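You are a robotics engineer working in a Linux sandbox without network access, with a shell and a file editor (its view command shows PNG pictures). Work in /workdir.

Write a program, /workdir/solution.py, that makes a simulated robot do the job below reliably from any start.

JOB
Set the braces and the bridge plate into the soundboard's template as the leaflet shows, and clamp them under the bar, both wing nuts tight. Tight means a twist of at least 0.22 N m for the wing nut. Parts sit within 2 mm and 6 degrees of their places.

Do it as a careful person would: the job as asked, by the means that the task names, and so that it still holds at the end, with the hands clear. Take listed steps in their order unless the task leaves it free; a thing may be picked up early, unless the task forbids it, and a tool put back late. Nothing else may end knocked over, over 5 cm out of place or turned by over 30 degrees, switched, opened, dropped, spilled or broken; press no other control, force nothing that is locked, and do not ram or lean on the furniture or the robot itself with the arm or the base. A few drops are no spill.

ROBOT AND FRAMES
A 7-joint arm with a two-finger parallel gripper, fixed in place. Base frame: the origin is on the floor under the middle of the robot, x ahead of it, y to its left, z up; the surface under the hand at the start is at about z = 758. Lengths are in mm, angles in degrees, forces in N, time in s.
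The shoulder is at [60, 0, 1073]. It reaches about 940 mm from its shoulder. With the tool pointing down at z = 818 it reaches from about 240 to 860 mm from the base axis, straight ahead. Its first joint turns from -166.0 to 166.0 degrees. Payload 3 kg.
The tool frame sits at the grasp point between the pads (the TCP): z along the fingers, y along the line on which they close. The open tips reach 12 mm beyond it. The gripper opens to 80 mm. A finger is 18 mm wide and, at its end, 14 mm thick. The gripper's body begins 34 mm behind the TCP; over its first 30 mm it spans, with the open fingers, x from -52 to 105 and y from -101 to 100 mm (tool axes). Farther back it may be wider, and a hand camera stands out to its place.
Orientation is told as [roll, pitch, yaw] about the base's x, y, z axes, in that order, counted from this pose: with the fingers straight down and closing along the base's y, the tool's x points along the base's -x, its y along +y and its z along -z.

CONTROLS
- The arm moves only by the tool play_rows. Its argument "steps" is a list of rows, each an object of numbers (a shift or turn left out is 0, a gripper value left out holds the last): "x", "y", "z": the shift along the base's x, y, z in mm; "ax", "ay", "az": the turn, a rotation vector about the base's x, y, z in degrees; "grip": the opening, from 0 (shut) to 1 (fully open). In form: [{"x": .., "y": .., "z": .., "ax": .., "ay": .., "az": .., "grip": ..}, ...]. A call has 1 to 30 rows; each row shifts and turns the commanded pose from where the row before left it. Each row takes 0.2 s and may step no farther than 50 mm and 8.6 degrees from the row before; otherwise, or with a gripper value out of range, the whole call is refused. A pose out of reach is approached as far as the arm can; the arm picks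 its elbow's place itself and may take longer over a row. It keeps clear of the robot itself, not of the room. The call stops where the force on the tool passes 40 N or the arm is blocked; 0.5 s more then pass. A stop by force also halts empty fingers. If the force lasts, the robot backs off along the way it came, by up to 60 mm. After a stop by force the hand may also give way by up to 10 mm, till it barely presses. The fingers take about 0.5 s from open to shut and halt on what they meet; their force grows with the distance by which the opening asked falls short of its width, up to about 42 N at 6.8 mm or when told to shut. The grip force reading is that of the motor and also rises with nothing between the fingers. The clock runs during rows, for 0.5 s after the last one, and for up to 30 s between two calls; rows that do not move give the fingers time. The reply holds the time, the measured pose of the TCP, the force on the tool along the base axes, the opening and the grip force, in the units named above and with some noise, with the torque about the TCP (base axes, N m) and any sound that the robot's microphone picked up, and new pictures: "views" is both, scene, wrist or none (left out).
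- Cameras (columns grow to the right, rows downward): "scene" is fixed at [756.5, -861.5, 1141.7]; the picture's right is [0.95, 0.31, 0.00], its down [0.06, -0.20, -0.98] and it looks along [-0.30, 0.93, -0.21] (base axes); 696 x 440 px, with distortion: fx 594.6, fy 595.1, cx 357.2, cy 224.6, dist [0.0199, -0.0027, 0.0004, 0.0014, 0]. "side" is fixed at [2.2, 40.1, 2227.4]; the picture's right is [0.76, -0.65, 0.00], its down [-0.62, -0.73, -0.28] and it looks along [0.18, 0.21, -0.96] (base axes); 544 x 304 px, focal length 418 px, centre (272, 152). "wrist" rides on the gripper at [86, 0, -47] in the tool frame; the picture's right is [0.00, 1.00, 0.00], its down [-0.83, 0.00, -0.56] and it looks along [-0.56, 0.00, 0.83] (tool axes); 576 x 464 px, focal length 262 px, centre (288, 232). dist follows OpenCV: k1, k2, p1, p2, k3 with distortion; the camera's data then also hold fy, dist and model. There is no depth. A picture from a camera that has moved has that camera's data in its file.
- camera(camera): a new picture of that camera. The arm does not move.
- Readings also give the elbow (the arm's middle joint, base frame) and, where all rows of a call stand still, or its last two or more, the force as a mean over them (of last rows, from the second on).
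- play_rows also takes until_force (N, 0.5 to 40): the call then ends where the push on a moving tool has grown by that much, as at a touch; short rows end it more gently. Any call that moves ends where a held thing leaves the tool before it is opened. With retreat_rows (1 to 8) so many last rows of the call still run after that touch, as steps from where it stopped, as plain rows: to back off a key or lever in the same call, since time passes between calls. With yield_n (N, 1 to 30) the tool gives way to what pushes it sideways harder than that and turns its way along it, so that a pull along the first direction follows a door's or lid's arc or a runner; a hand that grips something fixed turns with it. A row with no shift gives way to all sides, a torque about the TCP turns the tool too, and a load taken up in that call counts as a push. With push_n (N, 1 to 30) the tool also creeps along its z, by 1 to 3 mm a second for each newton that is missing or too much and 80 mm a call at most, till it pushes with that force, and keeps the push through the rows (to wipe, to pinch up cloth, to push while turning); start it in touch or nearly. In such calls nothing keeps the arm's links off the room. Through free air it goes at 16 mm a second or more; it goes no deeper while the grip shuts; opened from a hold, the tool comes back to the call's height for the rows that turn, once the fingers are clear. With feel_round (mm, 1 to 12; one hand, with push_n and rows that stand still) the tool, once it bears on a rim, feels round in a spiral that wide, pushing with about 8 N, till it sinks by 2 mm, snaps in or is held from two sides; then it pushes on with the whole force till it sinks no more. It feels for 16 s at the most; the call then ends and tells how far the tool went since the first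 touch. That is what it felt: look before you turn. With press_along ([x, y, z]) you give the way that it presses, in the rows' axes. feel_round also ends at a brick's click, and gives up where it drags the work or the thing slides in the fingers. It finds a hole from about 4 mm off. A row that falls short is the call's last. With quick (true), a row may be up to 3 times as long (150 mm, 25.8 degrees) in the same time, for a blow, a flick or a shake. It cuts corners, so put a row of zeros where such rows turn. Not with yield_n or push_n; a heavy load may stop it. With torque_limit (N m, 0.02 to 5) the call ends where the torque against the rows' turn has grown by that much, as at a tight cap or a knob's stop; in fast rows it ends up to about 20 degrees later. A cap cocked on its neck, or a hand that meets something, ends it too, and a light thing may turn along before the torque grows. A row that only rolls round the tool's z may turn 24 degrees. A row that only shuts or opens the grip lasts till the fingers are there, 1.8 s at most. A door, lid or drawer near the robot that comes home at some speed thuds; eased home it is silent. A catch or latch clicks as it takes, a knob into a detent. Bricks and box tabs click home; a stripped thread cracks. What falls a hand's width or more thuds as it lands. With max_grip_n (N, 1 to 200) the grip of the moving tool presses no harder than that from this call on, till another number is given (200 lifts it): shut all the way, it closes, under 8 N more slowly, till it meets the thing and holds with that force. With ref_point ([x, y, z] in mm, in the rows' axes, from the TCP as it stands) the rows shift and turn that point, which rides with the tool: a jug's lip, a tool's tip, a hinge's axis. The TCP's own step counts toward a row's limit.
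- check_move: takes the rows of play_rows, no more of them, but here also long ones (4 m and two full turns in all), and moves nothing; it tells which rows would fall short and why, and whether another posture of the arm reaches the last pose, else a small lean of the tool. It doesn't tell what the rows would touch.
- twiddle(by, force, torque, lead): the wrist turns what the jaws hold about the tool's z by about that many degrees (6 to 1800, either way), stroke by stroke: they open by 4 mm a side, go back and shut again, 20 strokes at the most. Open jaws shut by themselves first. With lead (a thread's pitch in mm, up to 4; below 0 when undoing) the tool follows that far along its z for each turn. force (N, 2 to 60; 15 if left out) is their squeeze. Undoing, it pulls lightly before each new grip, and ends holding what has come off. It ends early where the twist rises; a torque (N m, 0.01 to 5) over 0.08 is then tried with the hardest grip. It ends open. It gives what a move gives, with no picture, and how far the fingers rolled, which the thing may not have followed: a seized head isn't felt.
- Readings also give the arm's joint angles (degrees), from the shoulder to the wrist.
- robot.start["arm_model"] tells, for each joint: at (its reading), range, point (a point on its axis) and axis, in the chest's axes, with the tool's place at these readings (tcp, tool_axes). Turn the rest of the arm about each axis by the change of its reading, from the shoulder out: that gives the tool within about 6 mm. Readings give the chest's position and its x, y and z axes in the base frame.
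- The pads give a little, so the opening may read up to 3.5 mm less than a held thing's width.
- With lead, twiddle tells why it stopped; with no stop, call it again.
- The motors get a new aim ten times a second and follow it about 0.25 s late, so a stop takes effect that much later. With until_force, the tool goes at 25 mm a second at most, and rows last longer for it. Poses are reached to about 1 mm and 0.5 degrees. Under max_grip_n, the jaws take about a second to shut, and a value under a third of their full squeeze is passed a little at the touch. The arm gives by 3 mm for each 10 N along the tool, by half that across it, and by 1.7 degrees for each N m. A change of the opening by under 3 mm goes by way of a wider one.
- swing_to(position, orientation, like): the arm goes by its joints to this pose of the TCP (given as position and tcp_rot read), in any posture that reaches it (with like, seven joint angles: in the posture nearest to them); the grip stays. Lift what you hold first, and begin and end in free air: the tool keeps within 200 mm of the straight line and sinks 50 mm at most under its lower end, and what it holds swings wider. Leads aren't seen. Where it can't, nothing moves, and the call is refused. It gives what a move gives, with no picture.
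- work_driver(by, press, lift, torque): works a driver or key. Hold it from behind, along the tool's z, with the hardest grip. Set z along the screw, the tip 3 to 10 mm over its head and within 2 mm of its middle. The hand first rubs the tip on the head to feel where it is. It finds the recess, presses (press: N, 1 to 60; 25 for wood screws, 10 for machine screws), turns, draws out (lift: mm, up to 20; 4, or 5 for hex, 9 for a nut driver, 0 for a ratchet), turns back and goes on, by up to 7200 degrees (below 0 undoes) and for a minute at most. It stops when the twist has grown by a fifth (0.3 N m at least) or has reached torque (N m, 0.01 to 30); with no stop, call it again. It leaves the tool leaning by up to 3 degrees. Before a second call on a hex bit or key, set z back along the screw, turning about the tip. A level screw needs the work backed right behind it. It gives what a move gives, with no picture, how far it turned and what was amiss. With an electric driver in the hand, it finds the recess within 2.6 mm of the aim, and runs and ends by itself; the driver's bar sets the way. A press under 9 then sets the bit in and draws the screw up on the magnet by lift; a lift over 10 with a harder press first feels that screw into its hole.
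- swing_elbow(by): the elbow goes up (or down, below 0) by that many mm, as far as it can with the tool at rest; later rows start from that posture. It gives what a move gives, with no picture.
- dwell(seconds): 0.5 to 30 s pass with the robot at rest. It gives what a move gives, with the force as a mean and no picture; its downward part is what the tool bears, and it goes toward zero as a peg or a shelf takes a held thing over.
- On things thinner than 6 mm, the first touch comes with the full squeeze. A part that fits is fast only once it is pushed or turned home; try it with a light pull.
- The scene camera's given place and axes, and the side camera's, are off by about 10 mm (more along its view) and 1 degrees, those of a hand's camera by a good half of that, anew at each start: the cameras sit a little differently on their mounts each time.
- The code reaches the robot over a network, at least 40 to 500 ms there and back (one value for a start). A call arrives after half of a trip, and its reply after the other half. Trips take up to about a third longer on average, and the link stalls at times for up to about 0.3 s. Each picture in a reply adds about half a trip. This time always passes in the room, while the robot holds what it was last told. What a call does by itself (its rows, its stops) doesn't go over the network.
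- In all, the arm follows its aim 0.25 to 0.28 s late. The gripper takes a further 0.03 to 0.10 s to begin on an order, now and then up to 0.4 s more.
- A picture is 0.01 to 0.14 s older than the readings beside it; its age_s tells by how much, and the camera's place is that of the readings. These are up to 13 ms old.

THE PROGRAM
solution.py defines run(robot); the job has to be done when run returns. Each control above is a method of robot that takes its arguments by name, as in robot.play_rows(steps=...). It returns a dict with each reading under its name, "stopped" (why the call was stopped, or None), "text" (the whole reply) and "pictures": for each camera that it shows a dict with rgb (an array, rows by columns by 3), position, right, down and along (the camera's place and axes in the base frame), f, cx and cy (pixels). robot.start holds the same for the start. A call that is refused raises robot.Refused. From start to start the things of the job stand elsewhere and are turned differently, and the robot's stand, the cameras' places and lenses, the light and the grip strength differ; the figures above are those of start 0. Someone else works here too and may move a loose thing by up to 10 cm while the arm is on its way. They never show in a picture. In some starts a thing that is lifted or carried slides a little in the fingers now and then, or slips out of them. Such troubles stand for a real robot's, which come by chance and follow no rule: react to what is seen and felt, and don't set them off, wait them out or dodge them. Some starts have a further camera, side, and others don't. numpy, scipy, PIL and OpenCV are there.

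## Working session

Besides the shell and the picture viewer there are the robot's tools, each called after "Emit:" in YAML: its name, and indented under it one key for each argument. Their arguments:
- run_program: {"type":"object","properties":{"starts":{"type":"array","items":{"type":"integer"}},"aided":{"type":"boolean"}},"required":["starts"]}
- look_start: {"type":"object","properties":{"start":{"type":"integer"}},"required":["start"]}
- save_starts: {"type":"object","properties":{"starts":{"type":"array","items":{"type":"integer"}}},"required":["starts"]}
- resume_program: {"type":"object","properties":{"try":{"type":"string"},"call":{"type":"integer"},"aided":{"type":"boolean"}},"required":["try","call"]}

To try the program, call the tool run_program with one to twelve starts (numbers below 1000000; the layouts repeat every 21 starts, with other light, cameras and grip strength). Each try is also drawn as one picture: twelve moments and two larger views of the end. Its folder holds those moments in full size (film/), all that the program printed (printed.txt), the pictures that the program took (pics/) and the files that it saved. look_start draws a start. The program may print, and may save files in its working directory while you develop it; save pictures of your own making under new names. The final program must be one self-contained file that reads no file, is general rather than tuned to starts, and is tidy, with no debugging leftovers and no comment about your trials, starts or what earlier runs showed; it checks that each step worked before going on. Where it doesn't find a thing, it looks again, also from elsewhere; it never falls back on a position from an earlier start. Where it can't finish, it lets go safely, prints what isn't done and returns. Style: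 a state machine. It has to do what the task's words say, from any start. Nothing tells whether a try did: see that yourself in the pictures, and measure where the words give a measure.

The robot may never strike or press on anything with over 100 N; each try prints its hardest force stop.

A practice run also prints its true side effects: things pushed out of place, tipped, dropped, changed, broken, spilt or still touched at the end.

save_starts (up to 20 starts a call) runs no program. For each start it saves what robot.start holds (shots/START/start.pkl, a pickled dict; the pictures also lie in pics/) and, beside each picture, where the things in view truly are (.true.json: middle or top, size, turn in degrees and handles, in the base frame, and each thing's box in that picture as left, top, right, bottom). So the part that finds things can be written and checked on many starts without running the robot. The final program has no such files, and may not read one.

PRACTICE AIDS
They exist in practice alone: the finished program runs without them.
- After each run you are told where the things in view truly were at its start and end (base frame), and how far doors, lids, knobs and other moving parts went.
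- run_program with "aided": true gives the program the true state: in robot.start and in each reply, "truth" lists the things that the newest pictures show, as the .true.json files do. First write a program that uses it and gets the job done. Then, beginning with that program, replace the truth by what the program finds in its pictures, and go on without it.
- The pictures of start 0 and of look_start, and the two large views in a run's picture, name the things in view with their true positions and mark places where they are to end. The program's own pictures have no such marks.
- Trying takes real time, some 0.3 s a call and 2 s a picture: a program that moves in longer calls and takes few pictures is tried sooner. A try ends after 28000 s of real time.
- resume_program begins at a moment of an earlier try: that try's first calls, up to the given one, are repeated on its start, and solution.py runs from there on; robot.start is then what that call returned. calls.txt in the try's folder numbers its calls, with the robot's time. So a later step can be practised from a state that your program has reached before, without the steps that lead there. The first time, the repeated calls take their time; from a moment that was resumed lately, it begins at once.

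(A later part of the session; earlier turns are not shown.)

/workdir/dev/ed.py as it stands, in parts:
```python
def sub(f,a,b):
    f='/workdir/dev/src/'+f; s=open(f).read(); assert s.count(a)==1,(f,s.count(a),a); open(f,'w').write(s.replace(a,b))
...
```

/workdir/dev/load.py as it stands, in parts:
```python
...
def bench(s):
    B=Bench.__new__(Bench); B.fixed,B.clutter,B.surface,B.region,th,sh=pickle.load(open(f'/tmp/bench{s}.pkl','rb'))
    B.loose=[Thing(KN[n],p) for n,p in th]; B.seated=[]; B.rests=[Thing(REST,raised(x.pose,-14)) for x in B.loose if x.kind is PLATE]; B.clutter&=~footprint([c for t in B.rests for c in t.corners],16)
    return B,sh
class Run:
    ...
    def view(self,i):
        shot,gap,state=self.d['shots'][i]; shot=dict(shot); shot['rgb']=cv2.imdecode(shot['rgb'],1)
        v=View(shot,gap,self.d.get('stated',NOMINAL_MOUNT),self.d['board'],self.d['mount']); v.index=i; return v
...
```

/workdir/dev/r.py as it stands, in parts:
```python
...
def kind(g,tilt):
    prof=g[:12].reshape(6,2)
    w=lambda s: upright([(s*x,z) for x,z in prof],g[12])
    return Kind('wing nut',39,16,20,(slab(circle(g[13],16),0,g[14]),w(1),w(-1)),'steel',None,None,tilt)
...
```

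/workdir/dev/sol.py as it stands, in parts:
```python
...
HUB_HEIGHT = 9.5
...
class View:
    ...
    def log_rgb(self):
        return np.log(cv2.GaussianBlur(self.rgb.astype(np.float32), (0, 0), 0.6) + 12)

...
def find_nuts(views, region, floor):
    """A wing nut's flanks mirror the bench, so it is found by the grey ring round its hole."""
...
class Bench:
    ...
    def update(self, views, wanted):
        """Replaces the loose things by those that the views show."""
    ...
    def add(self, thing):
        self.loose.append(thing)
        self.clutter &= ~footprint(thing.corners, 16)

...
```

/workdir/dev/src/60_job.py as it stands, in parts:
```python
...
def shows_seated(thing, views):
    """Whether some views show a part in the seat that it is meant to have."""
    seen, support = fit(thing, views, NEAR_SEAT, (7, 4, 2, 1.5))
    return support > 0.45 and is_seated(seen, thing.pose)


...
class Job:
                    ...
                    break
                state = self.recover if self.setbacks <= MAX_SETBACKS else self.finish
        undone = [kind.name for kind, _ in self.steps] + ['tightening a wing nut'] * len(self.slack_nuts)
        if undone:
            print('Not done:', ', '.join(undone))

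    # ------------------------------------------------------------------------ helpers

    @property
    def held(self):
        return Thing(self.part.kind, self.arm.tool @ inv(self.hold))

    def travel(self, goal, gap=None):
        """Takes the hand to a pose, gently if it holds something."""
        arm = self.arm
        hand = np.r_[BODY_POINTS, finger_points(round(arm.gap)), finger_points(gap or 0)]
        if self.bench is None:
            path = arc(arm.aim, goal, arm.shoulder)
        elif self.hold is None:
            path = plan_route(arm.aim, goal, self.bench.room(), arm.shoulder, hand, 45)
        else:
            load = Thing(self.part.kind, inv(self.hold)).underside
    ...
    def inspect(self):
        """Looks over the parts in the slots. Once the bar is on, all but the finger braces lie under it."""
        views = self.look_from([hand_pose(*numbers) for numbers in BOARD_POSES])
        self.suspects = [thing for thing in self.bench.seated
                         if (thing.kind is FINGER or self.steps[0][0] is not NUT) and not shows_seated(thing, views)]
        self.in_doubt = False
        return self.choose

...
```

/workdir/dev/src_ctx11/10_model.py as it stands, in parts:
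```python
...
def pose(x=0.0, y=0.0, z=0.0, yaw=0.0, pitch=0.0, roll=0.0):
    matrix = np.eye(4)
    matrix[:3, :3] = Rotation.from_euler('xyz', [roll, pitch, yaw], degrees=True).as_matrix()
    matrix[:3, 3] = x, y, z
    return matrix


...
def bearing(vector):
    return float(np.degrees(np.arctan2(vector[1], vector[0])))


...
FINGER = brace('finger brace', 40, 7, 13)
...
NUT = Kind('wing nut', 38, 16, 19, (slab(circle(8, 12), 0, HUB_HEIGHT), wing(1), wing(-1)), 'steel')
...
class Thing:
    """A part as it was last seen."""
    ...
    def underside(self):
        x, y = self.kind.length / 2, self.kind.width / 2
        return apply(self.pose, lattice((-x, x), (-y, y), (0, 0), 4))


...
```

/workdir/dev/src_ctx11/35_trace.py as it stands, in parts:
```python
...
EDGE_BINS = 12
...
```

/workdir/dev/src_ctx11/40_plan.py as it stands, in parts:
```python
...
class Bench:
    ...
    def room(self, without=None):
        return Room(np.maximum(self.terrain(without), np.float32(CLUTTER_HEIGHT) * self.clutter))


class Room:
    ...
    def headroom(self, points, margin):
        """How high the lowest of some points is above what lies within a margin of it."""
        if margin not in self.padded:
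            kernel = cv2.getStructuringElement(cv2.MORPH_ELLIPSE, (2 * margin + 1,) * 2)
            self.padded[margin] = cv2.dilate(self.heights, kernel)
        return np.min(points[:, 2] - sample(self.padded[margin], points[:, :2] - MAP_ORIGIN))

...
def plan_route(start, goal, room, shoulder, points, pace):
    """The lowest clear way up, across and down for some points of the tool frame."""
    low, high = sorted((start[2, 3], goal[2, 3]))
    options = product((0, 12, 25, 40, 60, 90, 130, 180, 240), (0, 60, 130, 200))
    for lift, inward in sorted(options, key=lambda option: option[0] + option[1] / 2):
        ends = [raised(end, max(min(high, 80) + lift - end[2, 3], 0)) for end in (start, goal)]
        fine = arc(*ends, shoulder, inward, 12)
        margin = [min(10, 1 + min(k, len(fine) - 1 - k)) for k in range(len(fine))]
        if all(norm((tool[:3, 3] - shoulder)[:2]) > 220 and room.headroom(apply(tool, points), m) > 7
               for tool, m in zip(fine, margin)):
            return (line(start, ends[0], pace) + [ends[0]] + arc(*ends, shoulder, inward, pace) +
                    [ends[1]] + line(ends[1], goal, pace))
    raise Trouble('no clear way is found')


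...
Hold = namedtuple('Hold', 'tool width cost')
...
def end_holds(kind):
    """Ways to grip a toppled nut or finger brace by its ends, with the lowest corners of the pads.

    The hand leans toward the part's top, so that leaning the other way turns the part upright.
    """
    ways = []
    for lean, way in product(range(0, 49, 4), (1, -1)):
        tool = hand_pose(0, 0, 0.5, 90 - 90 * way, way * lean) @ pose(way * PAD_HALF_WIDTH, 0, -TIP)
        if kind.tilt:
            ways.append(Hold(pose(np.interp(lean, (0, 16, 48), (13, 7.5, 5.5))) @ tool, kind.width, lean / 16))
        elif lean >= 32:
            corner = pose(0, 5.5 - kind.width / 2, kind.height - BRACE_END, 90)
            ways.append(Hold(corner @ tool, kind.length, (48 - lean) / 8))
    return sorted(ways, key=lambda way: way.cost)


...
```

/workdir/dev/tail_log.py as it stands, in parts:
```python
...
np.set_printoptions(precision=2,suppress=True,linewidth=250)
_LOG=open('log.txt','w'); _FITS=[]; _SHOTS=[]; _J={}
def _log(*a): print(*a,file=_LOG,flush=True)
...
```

```bash
cd /workdir && cat dev/src/20_view.py dev/src/30_fit.py | head -c 29000
```

```text
# ---------------------------------------------------------------------------- pictures

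class View:
    """A picture of the hand camera, with the camera's pose.

    The robot works that pose out from a stated mount, which differs from the true one.
    """

    def __init__(self, shot, gap, stated_mount, board, mount):
        self.rgb = np.ascontiguousarray(shot['rgb'])
        self.focal = np.array([shot['f'], shot.get('fy', shot['f'])], float)
        self.centre = np.array([shot['cx'], shot['cy']], float) - 0.5
        self.lens = np.c_[np.r_[np.diag(self.focal), [[0, 0]]], np.r_[self.centre, 1]]
        if np.any(shot.get('dist', 0)):
            self.rgb = cv2.undistort(self.rgb, self.lens, np.array(shot['dist'], float))
        reported = np.eye(4)
        axes = np.c_[shot['right'], shot['down'], shot['along']]
        reported[:3, :3] = Rotation.from_matrix(axes).as_matrix()
        reported[:3, 3] = shot['position']
        self.tool_in_base = reported @ inv(stated_mount)
        self.gap, self.stated_mount = gap, stated_mount
        self.locate(board, mount)

    def locate(self, board, mount):
        self.tool = inv(board) @ self.tool_in_base
        self.camera = self.tool @ mount
        self.eye = self.camera[:3, 3]
        for name in ('open_area', 'fixture', 'tint', 'bare'):
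            self.__dict__.pop(name, None)

    def project(self, points):
        local = (np.asarray(points, float) - self.eye) @ self.camera[:3, :3]
        return local[..., :2] / np.maximum(local[..., 2:], 1e-3) * self.focal + self.centre

    def ground(self, pixel, z):
        """The point at height z that a pixel shows."""
        ray = self.camera[:3, :3] @ np.r_[(pixel - self.centre) / self.focal, 1]
        return self.eye + ray * (z - self.eye[2]) / min(ray[2], -1e-3)

    def silhouette(self, point_sets, grow=0):
        """The mask of the convex hulls of some sets of points."""
        mask = np.zeros(self.rgb.shape[:2], np.uint8)
        for points in point_sets:
            depth = (points - self.eye) @ self.camera[:3, 2]
            if depth.max() < 10:
                continue
            near, far = points[depth < 10], points[depth >= 10]
            cuts = [a + (b - a) * (10 - da) / (db - da) for a, da in zip(near, depth[depth < 10])
                    for b, db in zip(far, depth[depth >= 10])]
            pixels = self.project(np.array([*far, *cuts]))
            hull = cv2.convexHull(np.round(pixels * 8).astype(np.int32))
            cv2.fillConvexPoly(mask, hull, 1, shift=3)
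        return grown(mask, grow)

    @cached_property
    def open_area(self):
        """The pixels that the hand itself does not cover."""
        blocks = finger_blocks(self.gap) + [lattice((-32, 32), (-100, 100), (-60, -34), 200)]
        area = ~self.silhouette([apply(self.tool, block) for block in blocks], 3)
        area[:3] = area[-3:] = area[:, :3] = area[:, -3:] = False
        return area

    @cached_property
    def lab(self):
        return cv2.cvtColor(self.rgb.astype(np.float32) / 255, cv2.COLOR_RGB2Lab)

    @cached_property
    def log_rgb(self):
        return np.log(cv2.GaussianBlur(self.rgb.astype(np.float32), (0, 0), 0.6) + 12)

    @cached_property
    def fixture(self):
        """The pixels of the work board and its studs."""
        return self.silhouette([solid.corners for solid in FIXTURE], 2)

    @cached_property
    def tint(self):
        """How much redder, and how much bluer, each pixel is than the green bench."""
        chroma = self.log_rgb[..., [0, 2]] - self.log_rgb[..., [1]]
        bench = self.silhouette([lattice((-540, 540), (-220, 260), (0, 0), 2000)])
        samples = chroma[bench & self.open_area & ~self.fixture]
        if len(samples) < 500:
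            return np.ones_like(chroma)
        tone = np.median(samples[samples[:, 0] <= np.median(samples[:, 0])], axis=0)
        return chroma - np.median(samples[norm(samples - tone, axis=1) < 0.08], axis=0)

    @cached_property
    def bare(self):
        """The pixels that show the bare bench."""
        green = (np.abs(self.tint[..., 0]) < 0.075) & (np.abs(self.tint[..., 1]) < 0.1)
        green &= self.log_rgb[..., 0] < np.log(250 + 12)    # overexposed wood has the bench's tint
        light = self.log_rgb[..., 1]
        usual = (cv2.blur(light * green, (15, 15)) /
                 np.maximum(cv2.blur(green.astype(np.float32), (15, 15)), 1e-3))
        return green & (np.abs(light - usual) < 0.2)

    def shows(self, points, area=None):
        return sample(self.open_area if area is None else area, self.project(points))


def grown(mask, radius):
    """A mask dilated by a radius in pixels, or eroded if the radius is negative."""
    kernel = cv2.getStructuringElement(cv2.MORPH_ELLIPSE, (2 * abs(radius) + 1,) * 2)
    return (cv2.dilate if radius >= 0 else cv2.erode)(mask.astype(np.uint8), kernel).astype(bool)


def sample(image, pixels):
    """The image's values at the nearest pixels; zero outside of it."""
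    columns, rows = np.moveaxis(np.round(np.clip(pixels, -1, 1e4)).astype(int), -1, 0)
    inside = (columns >= 0) & (columns < image.shape[1]) & (rows >= 0) & (rows < image.shape[0])
    values = image[rows * inside, columns * inside]
    values[~inside] = 0
    return values


def find_edges(view, pixels, normals, reach, brighter=False):
    """Looks for an edge along each normal. Returns its pixel and its strength (0: none)."""
    offsets = np.arange(-reach - 2, reach + 2.01, 0.25)
    along = normals[:, ::-1] * [1, -1]
    line = pixels[:, None] + normals[:, None] * offsets[:, None]
    spots = np.stack([line + side * along[:, None] for side in (-0.7, 0.7)])
    spots = np.moveaxis(spots[..., ::-1], -1, 0)
    slopes = []
    for channel, weight in enumerate((1,) if brighter else (1, 2, 2)):
        profile = map_coordinates(view.lab[..., channel], spots, order=1, mode='nearest').mean(0)
        slopes.append(4 * weight * gaussian_filter1d(profile, 2.5, axis=1, order=1))
    slope = slopes[0] if brighter else norm(slopes, axis=0)
    middle = slope[:, 8:-8]
    peaks = (middle >= slope[:, 7:-9]) & (middle > slope[:, 9:-7]) & (middle > 0)
    merit = peaks * np.sqrt(np.abs(middle)) * np.exp(-0.5 * (offsets[8:-8] / reach) ** 2)
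    best, rows = merit.argmax(1) + 8, np.arange(len(pixels))
    before, at, after = (slope[rows, best + k] for k in (-1, 0, 1))
    fine = np.clip(0.5 * (before - after) / np.minimum(before - 2 * at + after, -1e-6), -1, 1)
    found = pixels + normals * (offsets[best] + 0.25 * fine)[:, None]
    return found, np.where(merit.max(1) > 0, at, 0)


def image_normals(view, points, tangents, inward):
    """Unit normals of projected edges, on the side where the inward vectors point."""
    pixels = view.project(points)
    along = view.project(points + 0.1 * tangents) - pixels
    normals = along[:, ::-1] * [-1, 1] / np.maximum(norm(along, axis=1, keepdims=True), 1e-9)
    side = np.sum(normals * (view.project(points + 0.1 * inward) - pixels), axis=1)
    return pixels, normals * np.where(side < 0, -1, 1)[:, None]


# ---------------------------------------------------------------------------- the template

def coloured_spots(view, colour):
    """Pixels of small spots that are redder or bluer than what lies round them."""
    red, green, blue = np.moveaxis(view.log_rgb, -1, 0)
    tint = red - green if colour == 'red' else blue - red
    kernel = cv2.getStructuringElement(cv2.MORPH_RECT, (31, 31))
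    excess = cv2.morphologyEx(tint, cv2.MORPH_TOPHAT, kernel)
    strong = (excess > 0.3) & (tint > (0.5 if colour == 'red' else 0.05)) & view.open_area
    strong &= view.lab[..., 0] > 18
    count, _, stats, centres = cv2.connectedComponentsWithStats(strong.astype(np.uint8))
    return [centres[i] for i in range(1, count)
            if 8 <= stats[i, 4] <= 700 and max(stats[i, 2:4]) <= 2.5 * min(stats[i, 2:4])]


def slot_rims():
    """Points along the slots' outlines, with tangents and normals that point into the slots."""
    points, tangents = [], []
    for kind, seat in SLOTS:
        outline = (plate_outline(SLOT_PLAY) if kind is PLATE else
                   rectangle(kind.length + 2 * SLOT_PLAY, kind.width + 2 * SLOT_PLAY))
        outline = apply(seat, at_height(outline, 0))
        for a, b in zip(outline, np.roll(outline, -1, 0)):
            length = norm(b - a)
            margin = 2.5 if length < 20 else 6
            for s in np.linspace(margin, length - margin, max(2, int(length / 6))):
                points.append(a + (b - a) * s / length)
                tangents.append((b - a) / length)
    points, tangents = np.array(points), np.array(tangents)
    keep = norm(points[:, :2] - CROSSING, axis=1) > 13
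    return points[keep], tangents[keep], np.cross([0, 0, 1], tangents[keep])


def match_template(view, reach):
    """Finds the borders of the slots' pale floors. Returns points, normals, pixels and a share."""
    points, tangents, inward = slot_rims()
    wall_seen = np.sum((view.eye - points) * inward, axis=1) > 0
    points[:, 2] = np.where(wall_seen, SLOT_FLOOR, TEMPLATE_TOP)
    seen = view.shows(points)
    pixels, normals = image_normals(view, points[seen], tangents[seen], inward[seen])
    found, strength = find_edges(view, pixels, normals, reach, brighter=True)
    good = strength > 4
    return points[seen][good], normals[good], found[good], good.sum() / max(seen.sum(), 100)


def spot_board(view):
    """The board's pose from a pair of dots whose surroundings match the template, or None."""
    best, best_share = None, 0.45
    for red, blue in product(coloured_spots(view, 'red'), coloured_spots(view, 'blue')):
        drop = 100 * norm(DOTS['red'] - DOTS['blue']) / max(
            norm(view.ground(red, view.eye[2] - 100) - view.ground(blue, view.eye[2] - 100)), 1e-3)
        if not 680 < view.eye[2] - drop < 850:
            continue
        a, b = (view.ground(pixel, view.eye[2] - drop) for pixel in (red, blue))
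        board = pose(*a, bearing(a - b) - 90) @ pose(*-DOTS['red'])
        view.locate(board, view.stated_mount)
        share = match_template(view, 2.5)[3]
        view.locate(np.eye(4), view.stated_mount)
        if share > best_share:
            best, best_share = board, share
    return best


def calibrate(views, board):
    """Finds the board's pose and the camera's true mount from several views of the template."""
    def unpack(x):
        return board @ pose(*x[:4]), views[0].stated_mount @ motion(x[4:])

    def misfit(x, matches):
        new_board, mount = unpack(x)
        errors = [x[4:] / [300, 300, 300, 30, 30, 30]]
        for view, points, normals, pixels in matches:
            view.locate(new_board, mount)
            errors.append(np.sum((view.project(points) - pixels) * normals, axis=1))
        return np.concatenate(errors)

    matches = []
    for view, (colour, dot) in product(views, DOTS.items()):
        expected = view.project(dot)
        spot = min(coloured_spots(view, colour), key=lambda p: norm(p - expected), default=None)
        if spot is not None and norm(spot - expected) < 70:
            matches.append((view, np.array([dot, dot]), np.eye(2), np.array([spot, spot])))
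    if len(matches) < 6:
        raise Trouble('the dots on the template are not seen')
    x = least_squares(misfit, np.zeros(10), args=(matches,), loss='soft_l1').x
    for reach in (3, 2, 1.5):
        for view in views:
            view.locate(*unpack(x))
        matches = [(view, *match_template(view, reach)[:3]) for view in views]
        x = least_squares(misfit, x, args=(matches,), loss='cauchy', f_scale=0.3).x
    errors = np.abs(misfit(x, matches))
    if np.sum(errors < 0.6) < 100 * len(views):
        raise Trouble('the template does not match the pictures')
    return unpack(x)


# ---------------------------------------------------------------------------- fitting parts

def outline(thing, eye):
    """Points on a thing's silhouette and on the rim of its upper faces, in its own frame.

    Each comes with its tangent, an inward vector and whether it lies on that rim.
    """
    eye = apply(inv(thing.pose), eye)
    samples = []
    for solid in thing.kind.solids:
        facing = np.array([(eye - face[0]) @ n > 0 for face, n in zip(solid.faces, solid.normals)])
        upper = facing & (solid.normals @ thing.pose[2, :3] > 0.7) & (not thing.kind.tilt)
        for first, second, left, right in solid.edges:
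            rim = upper[left] != upper[right]
            if rim or facing[left] != facing[right]:
                a, b = solid.corners[[first, second]]
                count = int(max(np.sqrt(norm(b - a)), norm(b - a) / 12))
                face = left if (upper if rim else facing)[left] else right
                inward = solid.faces[face].mean(0) - (a + b) / 2
                samples += [(a + (b - a) * (k + 1) / (count + 1), (b - a) / norm(b - a), inward, rim)
                            for k in range(count)]
    return [np.array(column) for column in zip(*samples)]


def four_sides(kind, points, tangents):
    """Masks that sort the points of an outline into the two ends and the two flanks."""
    end = np.abs(points[:, 0]) > (6 if kind.colour == 'steel' else kind.length / 2 - 1)
    if kind is PLATE:
        end |= np.abs(tangents[:, 1]) > 0.5
    return [end & (points[:, 0] > 0), end & (points[:, 0] < 0),
            ~end & (points[:, 1] > 0), ~end & (points[:, 1] <= 0)]


Match = namedtuple('Match', 'points tangents rim normals pixels strength')


def match_outline(thing, view, reach):
    """Looks for a thing's outline in a view."""
    points, tangents, inward, rim = outline(thing, view.eye)
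    turn = thing.pose[:3, :3].T
    places = apply(thing.pose, points)
    pixels, normals = image_normals(view, places, tangents @ turn, inward @ turn)
    in_slot = np.all(np.abs(places - (0, 0, SLOT_FLOOR)) < (170, 120, 2.5), axis=1)
    seen = sample(view.open_area, pixels) & ~in_slot
    if len(thing.kind.solids) > 1:
        seen &= rim | ~sample(view.silhouette(thing.corners), pixels - 2 * normals)
    return Match(points[seen], tangents[seen], rim[seen], normals[seen],
                 *find_edges(view, pixels[seen], normals[seen], reach))


def fit(thing, views, slack, reaches=(3, 2, 1.5)):
    """Moves a thing onto its edges in some views, and tells how well they bear it out (0 to 1).

    The slack is the likely error of its shift and turn, along its own axes.
    """
    def misfit(x):
        place = thing.pose @ motion(x * slack)
        return np.concatenate([
            np.sum((view.project(apply(place, match.points)) - match.pixels) * match.normals, axis=1)
            for view, match in zip(views, matches)])

    x = np.zeros(6)
    for reach in reaches:
        moved = Thing(thing.kind, thing.pose @ motion(x * slack))
        matches = [match_outline(moved, view, reach) for view in views]
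        points, tangents, rim, _, _, strength = map(np.concatenate, zip(*matches))
        weight = (strength > 4) * np.where(rim, 1, 0.5)
        if np.count_nonzero(weight) < 6:
            return thing, 0.0
        x = least_squares(lambda x: np.r_[misfit(x) * weight, 0.3 * x], x,
                          loss='cauchy', f_scale=0.5, max_nfev=12).x
    borne = (weight > 0) & (np.abs(misfit(x)) < 0.9)
    shares = [max((borne[group].sum() + 0.5) / (group.sum() + 1)
                  for group in (side, side & rim, side & ~rim) if group.sum() >= side.sum() / 3)
              for side in four_sides(thing.kind, points, tangents)]
    return Thing(thing.kind, thing.pose @ motion(x * slack)), float(np.prod(shares) ** 0.5)


def near_views(views, point):
    """The views that show a point best."""
    on_board = point[2] >= BOARD_TOP
    showing = [view for view in views
               if view.shows(point[None], view.open_area & (on_board | ~view.fixture))[0]]
    return sorted(showing, key=lambda view: norm((view.eye - point) * (1.5, 1.5, 1)))[:3]


def views_of(thing, views):
    """The views that show a thing's two ends best."""
    ends = apply(thing.pose, [(side * 0.4 * thing.kind.length, 0, 0) for side in (-1, 1)])
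    return list(dict.fromkeys(view for end in ends for view in near_views(views, end)))


def tint_at(views, points):
    """The median tint of some points."""
    values = [sample(view.tint, view.project(points))[view.shows(points)] for view in views]
    values = np.concatenate([np.zeros((0, 2)), *values])
    return np.median(values, axis=0) if len(values) else np.full(2, np.nan)


def core(thing):
    """Points well inside a thing, solid by solid."""
    return [np.concatenate([corners.mean(0) + share * (corners - corners.mean(0))
                            for share in (0.3, 0.6)]) for corners in thing.corners]


def filling(thing, views):
    """The share of a thing's emptiest solid that is seen to cover the bench."""
    shares = []
    for points in core(thing):
        seen = sum(view.shows(points).sum() for view in views)
        covered = sum(view.shows(points, view.open_area & ~view.bare).sum() for view in views)
        shares.append(covered / max(seen, 1))
    return min(shares)


def has_colour(thing, views):
    red, blue = tint_at(views, core(thing)[0])
    ranges = {'spruce': (0.05, 0.42, -0.32, 0.2), 'brown': (0.22, 0.62, -0.3, 0.05),
              'red': (0.42, 1.5, -0.3, 0.2)}[thing.kind.colour]
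    return ranges[0] < red < ranges[1] and ranges[2] < blue < ranges[3]


def has_mark(thing, views):
    """Whether a cross brace shows its mark at the right end."""
    red, blue = tint_at(views, core(thing)[1])
    return red > 0.5 if thing.kind.mark == 'red' else blue > 0.25


# ---------------------------------------------------------------------------- the bench

MAP_ORIGIN, MAP_SHAPE = np.array([-720.0, -340.0]), (760, 1440)
ON_FLAT = (4, 4, 0, 0, 0, 4)
WING_YAWS = range(0, 180, 6)


def on_map(view, image, z):
    """Lays an image onto the map, whose cells are 1 mm wide, at a height."""
    homography = view.lens @ (inv(view.camera) @ pose(*MAP_ORIGIN, z))[:3, [0, 1, 3]]
    blend = cv2.INTER_NEAREST if image.dtype == np.uint8 else cv2.INTER_LINEAR
    return cv2.warpPerspective(image, homography, MAP_SHAPE[::-1], flags=cv2.WARP_INVERSE_MAP | blend)


def carve(views, z):
    """Maps of where the views show room, and where matter, at a height."""
    free, filled = np.zeros((2, *MAP_SHAPE), bool)
    for view in views:
        labels = np.where(view.bare, 1, 2 * ~view.fixture) * view.open_area
        cells = on_map(view, labels.astype(np.uint8), z)
        free |= cells == 1
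        filled |= cells == 2
    return free, filled & ~free


def footprint(point_sets, grow=0):
    """The map of the convex hulls of some sets of points."""
    mask = np.zeros(MAP_SHAPE, np.uint8)
    for points in point_sets:
        hull = cv2.convexHull(np.round((points[:, :2] - MAP_ORIGIN) * 8).astype(np.int32))
        cv2.fillConvexPoly(mask, hull, 1, shift=3)
    return grown(mask, grow)


def find_leaflet(free):
    """The leaflet stands behind the board, where a straight edge of its width hides the bench."""
    border = np.array([(x, 0) for x in np.linspace(-200, 200, 21)] +
                      [(x, y) for x in (-210, 210) for y in (8, 16, 24, 32)], float)
    inward = np.where(border[:, 1:] == 0, (0, 1), -np.sign(border) * (1, 0))
    room = cv2.GaussianBlur(free.astype(np.float32), (0, 0), 2)
    places = lattice((-200, 200), (140, 330), (0, 0), 2)[:, None, :2] - MAP_ORIGIN
    best = []
    for yaw in range(-25, 26):
        turn = pose(yaw=yaw)[:2, :2].T
        inner, outer = (sample(room, places + (border + side * inward) @ turn) for side in (3, -3))
        score = np.mean(outer - inner, axis=1)
        best.append((score.max(), yaw, *(places[score.argmax(), 0] + MAP_ORIGIN)))
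    score, yaw, x, y = max(best)
    if score < 0.3:
        raise Trouble('the leaflet is not seen')
    return pose(x, y, 0, yaw)


def blob_directions(blob):
    """The directions of a blob's long straight borders."""
    contour = max(cv2.findContours(blob, cv2.RETR_EXTERNAL, cv2.CHAIN_APPROX_NONE)[0], key=len)
    box = cv2.boxPoints(cv2.minAreaRect(contour))
    corners = cv2.approxPolyDP(contour, 2.5, True)[:, 0]
    sides = sorted(np.roll(corners, -1, 0) - corners, key=norm, reverse=True)
    directions = [bearing(max(box[1] - box[0], box[2] - box[1], key=norm))]
    for side in sides:
        if norm(side) > 25 and all(abs(wrap(2 * (bearing(side) - d))) > 8 for d in directions):
            directions.append(bearing(side))
    return directions[:4]


def guesses(kind, blob, free, origin):
    """Poses in which a kind of part would fill a blob of the map."""
    merit = blob.astype(np.float32) - 2 * free
    centre = np.array(blob.shape[::-1]) / 2
    length, width = (REST.length, PLATE.width) if kind is PLATE else (kind.length, kind.width)
    places = []
    for yaw in blob_directions(blob):
        turn = cv2.getRotationMatrix2D(tuple(centre), yaw, 1)
        level = cv2.warpAffine(merit, turn, blob.shape[::-1])
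        means = cv2.blur(cv2.GaussianBlur(level, (0, 0), 2.5), (length | 1, width | 1),
                         borderType=cv2.BORDER_CONSTANT)
        _, best, _, peak = cv2.minMaxLoc(means)
        if best > 0.0:
            x, y = origin + cv2.invertAffineTransform(turn) @ (*peak, 1)
            flips = (0, 180) if kind.mark or kind is PLATE else (0,)
            heights = (REST.height, 0) if kind is PLATE else (0,)
            places += [pose(x, y, z, yaw + flip) for flip in flips for z in heights]
    return places


def find_nuts(views, region, floor):
    """A wing nut's flanks mirror the bench, so it is found by the grey ring round its hole."""
    ring = np.zeros((13, 13), np.uint8)
    ring[tuple(np.round(circle(6, 6) + 6).astype(int).T)] = 1
    total, weight = np.zeros((2, *MAP_SHAPE), np.float32)
    rows, columns = np.ogrid[:MAP_SHAPE[0], :MAP_SHAPE[1]]
    for view in views:
        x, y = view.eye[:2] - MAP_ORIGIN
        steep = (view.eye[2] ** 2 / (view.eye[2] ** 2 + (columns - x) ** 2 + (rows - y) ** 2)) ** 2
        light = cv2.blur(on_map(view, view.log_rgb[..., 0], floor + HUB_HEIGHT), (2, 2))
        seen = on_map(view, grown(view.open_area, -8).astype(np.uint8), floor + HUB_HEIGHT) * steep
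        total += seen * np.clip(cv2.erode(light, ring) - light, 0, 0.6)
        weight += seen
    merit = cv2.GaussianBlur(total / (weight + 0.2), (0, 0), 1) * grown(region, -7)
    peaks = np.argwhere((merit > 0.06) & (merit == cv2.dilate(merit, np.ones((15, 15)))))
    found = []
    for row, column in sorted(peaks, key=lambda peak: -merit[tuple(peak)])[:25]:
        centre = pose(*(MAP_ORIGIN + (column, row)), floor + HUB_HEIGHT)
        near = near_views(views, centre[:3, 3])
        hub, round_about = (tint_at(near, apply(centre, at_height(circle(radius, 12), z)))
                            for radius, z in ((6, 0), (17, -HUB_HEIGHT)))
        if 0.04 < hub[0] < 0.25 and 0.02 < hub[1] < 0.3 and np.abs(round_about).max() < 0.06:
            place = raised(centre, -HUB_HEIGHT)
            shown = wing_contrasts(place, near)
            nut = Thing(NUT, place @ pose(yaw=WING_YAWS[shown.argmax()]))
            nut = fit(nut, near, (2, 2, 0, 0, 0, 4), (2, 1.5))[0]
            found.append((nut, min(1.0, 4 * np.sqrt(merit[row, column] * (shown.max() - np.median(shown))))))
    return found


def wing_contrasts(place, views):
    """How much the upper edges of both wings stand out from what lies beside them, for each yaw."""
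    edge = np.array([(11, 0, 15), (13, 0, 18), (15, 0, 20), (16.5, 0, 20), (18, 0, 19.5)])
    contrasts = []
    for yaw, side in product(WING_YAWS, (0, 180)):
        points = [apply(place @ pose(yaw=yaw + side), edge + (0, y, 0)) for y in (0, -4, 4)]
        values = [[sample(view.log_rgb[..., 0], view.project(line)) for line in points] for view in views]
        on, left, right = np.moveaxis(values, 1, 0)
        contrasts.append(np.mean(np.clip(np.abs(on - (left + right) / 2), 0, 0.5)))
    return np.sqrt(np.reshape(contrasts, (-1, 2)).prod(1))


def find_things(views, wanted, region):
    """Finds parts of the wanted kinds (a list, with repeats) within a region of the map."""
    free, filled = carve(views, 3)
    filled = cv2.morphologyEx((filled & region).astype(np.uint8), cv2.MORPH_OPEN, np.ones((2, 2)))
    count, labels, stats, _ = cv2.connectedComponentsWithStats(grown(filled, 1).astype(np.uint8))
    found = find_nuts(views, region, 0) if NUT in wanted else []
    for i in range(1, count):
        left, top, width, height, area = stats[i]
        size = int(np.hypot(width, height)) + 24
        corner = np.array([left + (width - size) // 2, top + (height - size) // 2])
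        shift = np.c_[np.eye(2), -corner]
        blob, room = (cv2.warpAffine(mask.astype(np.uint8), shift, (size, size))
                      for mask in (labels == i, free))
        for kind in dict.fromkeys(wanted):
            if kind is NUT or area < 0.15 * kind.length * kind.width or size < 0.8 * kind.length:
                continue
            things = [Thing(kind, place) for place in guesses(kind, blob, room, MAP_ORIGIN + corner)]
            for thing in things:
                near = views_of(thing, views)
                if near and filling(thing, near) > 0.5 and (not kind.mark or has_mark(thing, near)):
                    seen, support = fit(thing, near, ON_FLAT)
                    found.append((seen, support * (1 if has_colour(seen, near) else 0.5)))
    ranked = []
    for thing, support in found:
        cells = footprint(thing.corners, 3)
        blob_area = stats[np.setdiff1d(labels[cells], 0), 4].sum()
        ranked.append((support * np.clip(1.5 * cells.sum() / (blob_area + 1), 0.5, 1), thing))
    things, taken = [], np.zeros(MAP_SHAPE, bool)
    for score, thing in sorted(ranked, key=lambda pair: -pair[0]):
        cells = footprint(thing.corners)
        needed = wanted.count(thing.kind) > sum(other.kind is thing.kind for other in things)
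        if score > 0.3 and needed and taken[cells].mean() < 0.2:
            things.append(thing)
            taken |= cells
    return things
```

```bash
cd /workdir && cat dev/src/35_trace.py; python3 dev/build.py; python3 -m pyflakes solution.py 2>&1 | head; awk 'length>110' solution.py | wc -l; awk '{ if (length>m) m=length } END {print m}' solution.py
```

```text
# ---------------------------------------------------------------------------- a strayed part

EDGE_BINS = 12
ANYHOW = (2, 2, 2, 3, 2, 3)
# Poses tried, their spreads in mm, the blur in pixels, and how many are kept.
SEARCH_ROUNDS = [(30000, (2, 5, 10, 20), 3, 100), (6000, (1, 2, 5), 2, 20), (3000, (0.5, 1), 1.5, 6)]


def edge_distances(view):
    """Distances to the nearest edge, as one picture for each direction, one below the other."""
    smooth = cv2.GaussianBlur(view.lab * np.float32((1, 2, 2)), (0, 0), 0.8)
    across, down = (cv2.Sobel(smooth, cv2.CV_32F, *order) for order in ((1, 0), (0, 1)))
    channel = (across ** 2 + down ** 2).argmax(2)[..., None]
    across, down = (np.take_along_axis(slope, channel, 2)[..., 0] for slope in (across, down))
    edges = cv2.Canny(across.astype(np.int16), down.astype(np.int16), 10, 20, L2gradient=True) > 0
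    direction = np.degrees(np.arctan2(across, -down))
    askew = [np.abs(wrap(2 * direction - 360 * k / EDGE_BINS)) > 36 for k in range(EDGE_BINS)]
    return np.concatenate([cv2.distanceTransform(np.uint8(~edges | mask), cv2.DIST_L2, 5) for mask in askew])


def settle(kind, places, terrain):
    """The poses in which a part would rest on the terrain at some places (x, y, yaw)."""
    along = np.linspace(3 - kind.length / 2, kind.length / 2 - 3, max(kind.length // 6, 9))
    axes = np.c_[np.cos(np.radians(places[:, 2])), np.sin(np.radians(places[:, 2]))]
    ground = sample(terrain, places[:, None, :2] + along[:, None] * axes[:, None] - MAP_ORIGIN)
    slopes = np.linspace(-1, 1, 21) * np.abs(np.linspace(-1, 1, 21)) * min(0.6, 40 / kind.length)
    heights = np.array([(ground - slope * along).max(1) + abs(slope) for slope in slopes])
    pitch = -np.degrees(np.arctan(slopes[heights.argmin(0)]))
    poses = np.tile(np.eye(4), (len(places), 1, 1))
    poses[:, :3, :3] = Rotation.from_euler('yz', np.c_[pitch, places[:, 2]], degrees=True).as_matrix()
    poses[:, :3, 3] = np.c_[places[:, :2], heights.min(0)]
    return poses


def can_rest(thing, terrain):
    """Whether a thing is fairly level, below the studs' tops and no deeper than a slot allows."""
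    points = apply(thing.pose, lattice(np.array([-0.5, 0.5]) * thing.kind.length, (0, 0), (0, 0), 2))
    sunk = np.median(sample(terrain, points[:, :2] - MAP_ORIGIN) - points[:, 2])
    return thing.pose[2, 2] > 0.7 and thing.pose[2, 3] < STUD_TOP + 4 and sunk < 5.5


def edge_merit(kind, poses, views, distances, blur):
    """How near the rim of a part's top comes to edges in the views, for many poses."""
    points, tangents, _, _ = outline(Thing(kind, np.eye(4)), (0, 0, 1e4))
    sides = [np.flatnonzero(side) for side in four_sides(kind, points, tangents)]
    shares = []
    for side in (side[::len(side) // 6 + 1] for side in sides):
        rim, ahead = (np.swapaxes(poses[:, :3, :3] @ local.T + poses[:, :3, 3:], 1, 2)
                      for local in (points[side], points[side] + tangents[side]))
        near, seen = 0.1, 1
        for view, distance in zip(views, distances):
            pixels = view.project(rim)
            shown = sample(view.open_area, pixels)
            right, down = np.moveaxis(view.project(ahead) - pixels, -1, 0)
            pixels[..., 1] += np.round(np.arctan2(down, right) / np.pi * EDGE_BINS) % EDGE_BINS * len(view.rgb)
            near += np.sum(shown / (1 + (sample(distance, pixels) / blur) ** 2), axis=1)
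            seen += shown.sum(1)
        shares.append(near / seen)
    return np.sqrt(shares[0] * shares[1]) * shares[2] * shares[3]


def trace(kind, trail, views, terrain):
    """Searches round a trail of poses for a part at rest. Returns it and its support."""
    chance = np.random.default_rng(0)
    ground = cv2.dilate(terrain, np.ones((7, 7)))
    distances = [edge_distances(view) for view in views]
    step = np.array([1, 1, 115 / kind.length])
    found = []
    for posture in postures(kind):
        places = np.array([(*place[:2, 3], bearing(place[:3, 0]) + flip) for place in trail
                           for flip in ((0, 180) if posture.toppled_from else (0,))])
        for count, spreads, blur, keep in SEARCH_ROUNDS:
            scatter = chance.normal(size=(count, 3)) * chance.choice(spreads, (count, 1))
            places = chance.choice(places, count) + scatter * step
            poses = settle(posture, places, ground)
            order = np.argsort(-edge_merit(posture, poses, views, distances, blur))
            distinct = np.unique(np.round(places[order] / (6 * step)), axis=0, return_index=True)[1]
            best = order[np.sort(distinct)[:keep]]
            places, poses = places[best], poses[best]
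        found += [fit(Thing(posture, place), views, ANYHOW, (5, 3, 2, 1.5)) for place in poses]
    found = [(thing, support * min(2 * filling(thing, views), 1) * can_rest(thing, terrain))
             for thing, support in found]
    thing, support = max(found, key=lambda pair: pair[1] * (pair[0].pose[2, 2] ** 4 if kind is NUT else 1))
    if thing.kind.mark:
        ways = [thing, Thing(kind, thing.pose @ pose(yaw=180))]
        thing = max(ways, key=lambda way: mark_strength(way, views))
    return thing, support


def mark_strength(thing, views):
    """How strongly a cross brace shows the colour of its mark at the mark's place."""
    pixels = [sample(view.log_rgb, view.project(core(thing)[1])) for view in views]
    red, green, blue = np.concatenate(pixels).mean(0)
    return red - green if thing.kind.mark == 'red' else blue - red


python3.13: No module named pyflakes
8
117
```

```bash
cd /workdir && python3 - <<'E'
import sys; sys.path.insert(0,'dev')
from ed import *
sub('30_fit.py','def find_nuts(views, region, floor):','def find_nuts(views, region):')
sub('30_fit.py','view.log_rgb[..., 0], floor + HUB_HEIGHT), (2, 2))','view.log_rgb[..., 0], HUB_HEIGHT), (2, 2))')
sub('30_fit.py','astype(np.uint8), floor + HUB_HEIGHT) * steep','astype(np.uint8), HUB_HEIGHT) * steep')
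sub('30_fit.py','(column, row)), floor + HUB_HEIGHT)','(column, row)), HUB_HEIGHT)')
sub('30_fit.py','find_nuts(views, region, 0)','find_nuts(views, region)')
E
python3 dev/build.py; cat > dev/unused.py <<'E'
import ast,re,collections
s=open('/workdir/dev/sol.py').read(); t=ast.parse(s)
uses=collections.Counter(n.id for n in ast.walk(t) if isinstance(n,ast.Name) and isinstance(n.ctx,ast.Load))
uses.update(n.attr for n in ast.walk(t) if isinstance(n,ast.Attribute) and isinstance(n.ctx,ast.Load))
defs=set()
for n in ast.walk(t):
    if isinstance(n,(ast.FunctionDef,ast.ClassDef)): defs.add(n.name)
    if isinstance(n,ast.Attribute) and isinstance(n.ctx,ast.Store): defs.add(n.attr)
    if isinstance(n,(ast.Import,ast.ImportFrom)): defs|={a.asname or a.name for a in n.names}
for n in t.body:
    if isinstance(n,ast.Assign): defs|={x.id for y in n.targets for x in ast.walk(y) if isinstance(x,ast.Name)}
print('unused',[d for d in defs if not uses[d]])
for f in ast.walk(t):
    if isinstance(f,ast.FunctionDef):
        ld={n.id for n in ast.walk(f) if isinstance(n,ast.Name) and isinstance(n.ctx,ast.Load)}
        st={n.id for n in ast.walk(f) if isinstance(n,ast.Name) and isinstance(n.ctx,ast.Store)}|{a.arg for a in f.args.args}
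        if st-ld-{'_','self'}: print(f.name,st-ld-{'_','self'})
for i,l in enumerate(s.split('\n')):
    if len(l)>110: print(i+1,len(l),l.strip())
E
python3 dev/unused.py; grep -n "def force\|\.force" dev/sol.py
```

```text
unused ['__init__']
plan_route {'low'}
272 111 return pose(*(self.pose @ middle)[:3, 3], bearing(axis), -np.degrees(np.arcsin(axis[2]))) @ inv(middle)
901 111 pixels[..., 1] += np.round(np.arctan2(down, right) / np.pi * EDGE_BINS) % EDGE_BINS * len(view.rgb)
1190 111 ways.append(Hold(pose(np.interp(lean, (0, 16, 48), (13, 7.5, 5.5))) @ tool, kind.width, lean / 16))
1200 112 for (x, y, skew, width, height, cost), tip, way, pitch in product(places, tips, (1, -1), range(-40, 41, 8)):
1282 117 ways = [pose(x, y, 0, yaw) for x, y, yaw in product((-320, 320, -400, 400), (-40, -90, -140), (0, 180, 90, 270))]
1284 117 return [way for way, points in zip(ways, places) if points[:, 1].min() > -190 and room.headroom(points, 20) > -1]
1396 111 for x, y, heading, (pitch, roll) in product({0, -flat, flat}, (0, -4, 4, -8, 8), range(0, 360, 30), leans):
1887 117 if (thing.kind is FINGER or self.steps[0][0] is not NUT) and not shows_seated(thing, views)]
1482:    def force(self):
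```

```bash
cd /workdir && python3 - <<'E'
import sys; sys.path.insert(0,'dev')
from ed import *
sub('50_arm.py','''    @property
    def force(self):
        """The force on the tool in the board's axes."""
        return self.board[:3, :3].T @ self.reading.get('mean force', self.reading['contact_force'])

''','')
s=open('dev/tail_log.py').read()
s=s.replace("_LOG=open(","Arm.force=property(lambda self:self.board[:3, :3].T @ self.reading.get('mean force', self.reading['contact_force']))\n_LOG=open(",1)
open('dev/tail_log.py','w').write(s)
sub('40_plan.py','    low, high = sorted((start[2, 3], goal[2, 3]))\n','    high = max(start[2, 3], goal[2, 3])\n')
sub('10_model.py','''        return pose(*(self.pose @ middle)[:3, 3], bearing(axis), -np.degrees(np.arcsin(axis[2]))) @ inv(middle)
''','''        pitch = -np.degrees(np.arcsin(axis[2]))
        return pose(*(self.pose @ middle)[:3, 3], bearing(axis), pitch) @ inv(middle)
''')
sub('35_trace.py','''            pixels[..., 1] += np.round(np.arctan2(down, right) / np.pi * EDGE_BINS) % EDGE_BINS * len(view.rgb)
''','''            direction = np.round(np.arctan2(down, right) / np.pi * EDGE_BINS) % EDGE_BINS
            pixels[..., 1] += direction * len(view.rgb)
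''')
sub('40_plan.py','''            ways.append(Hold(pose(np.interp(lean, (0, 16, 48), (13, 7.5, 5.5))) @ tool, kind.width, lean / 16))
''','''            corner = pose(np.interp(lean, (0, 16, 48), (13, 7.5, 5.5)))
            ways.append(Hold(corner @ tool, kind.width, lean / 16))
''')
sub('40_plan.py','''    ways = []
    for (x, y, skew, width, height, cost), tip, way, pitch in product(places, tips, (1, -1), range(-40, 41, 8)):
''','''    ways = []
    for place, tip, way, pitch in product(places, tips, (1, -1), range(-40, 41, 8)):
        x, y, skew, width, height, cost = place
''')
sub('40_plan.py','''    ways = [pose(x, y, 0, yaw) for x, y, yaw in product((-320, 320, -400, 400), (-40, -90, -140), (0, 180, 90, 270))]
    places = [Thing(kind, way).underside for way in ways]
    return [way for way, points in zip(ways, places) if points[:, 1].min() > -190 and room.headroom(points, 20) > -1]
''','''    things = [Thing(kind, pose(x, y, 0, yaw))
              for x, y, yaw in product((-320, 320, -400, 400), (-40, -90, -140), (0, 180, 90, 270))]
    return [thing.pose for thing in things
            if thing.underside[:, 1].min() > -190 and room.headroom(thing.underside, 20) > -1]
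''')
sub('40_plan.py','''    ways = []
    for x, y, heading, (pitch, roll) in product({0, -flat, flat}, (0, -4, 4, -8, 8), range(0, 360, 30), leans):
''','''    ways = []
    for x, y, heading, (pitch, roll) in product(
            {0, -flat, flat}, (0, -4, 4, -8, 8), range(0, 360, 30), leans):
''')
sub('60_job.py','''        self.suspects = [thing for thing in self.bench.seated
                         if (thing.kind is FINGER or self.steps[0][0] is not NUT) and not shows_seated(thing, views)]
''','''        bar_is_on = self.steps[0][0] is NUT
        self.suspects = [thing for thing in self.bench.seated
                         if (thing.kind is FINGER or not bar_is_on) and not shows_seated(thing, views)]
''')
E
python3 dev/build.py log; python3 dev/unused.py
```

```text
unused ['__init__']
```

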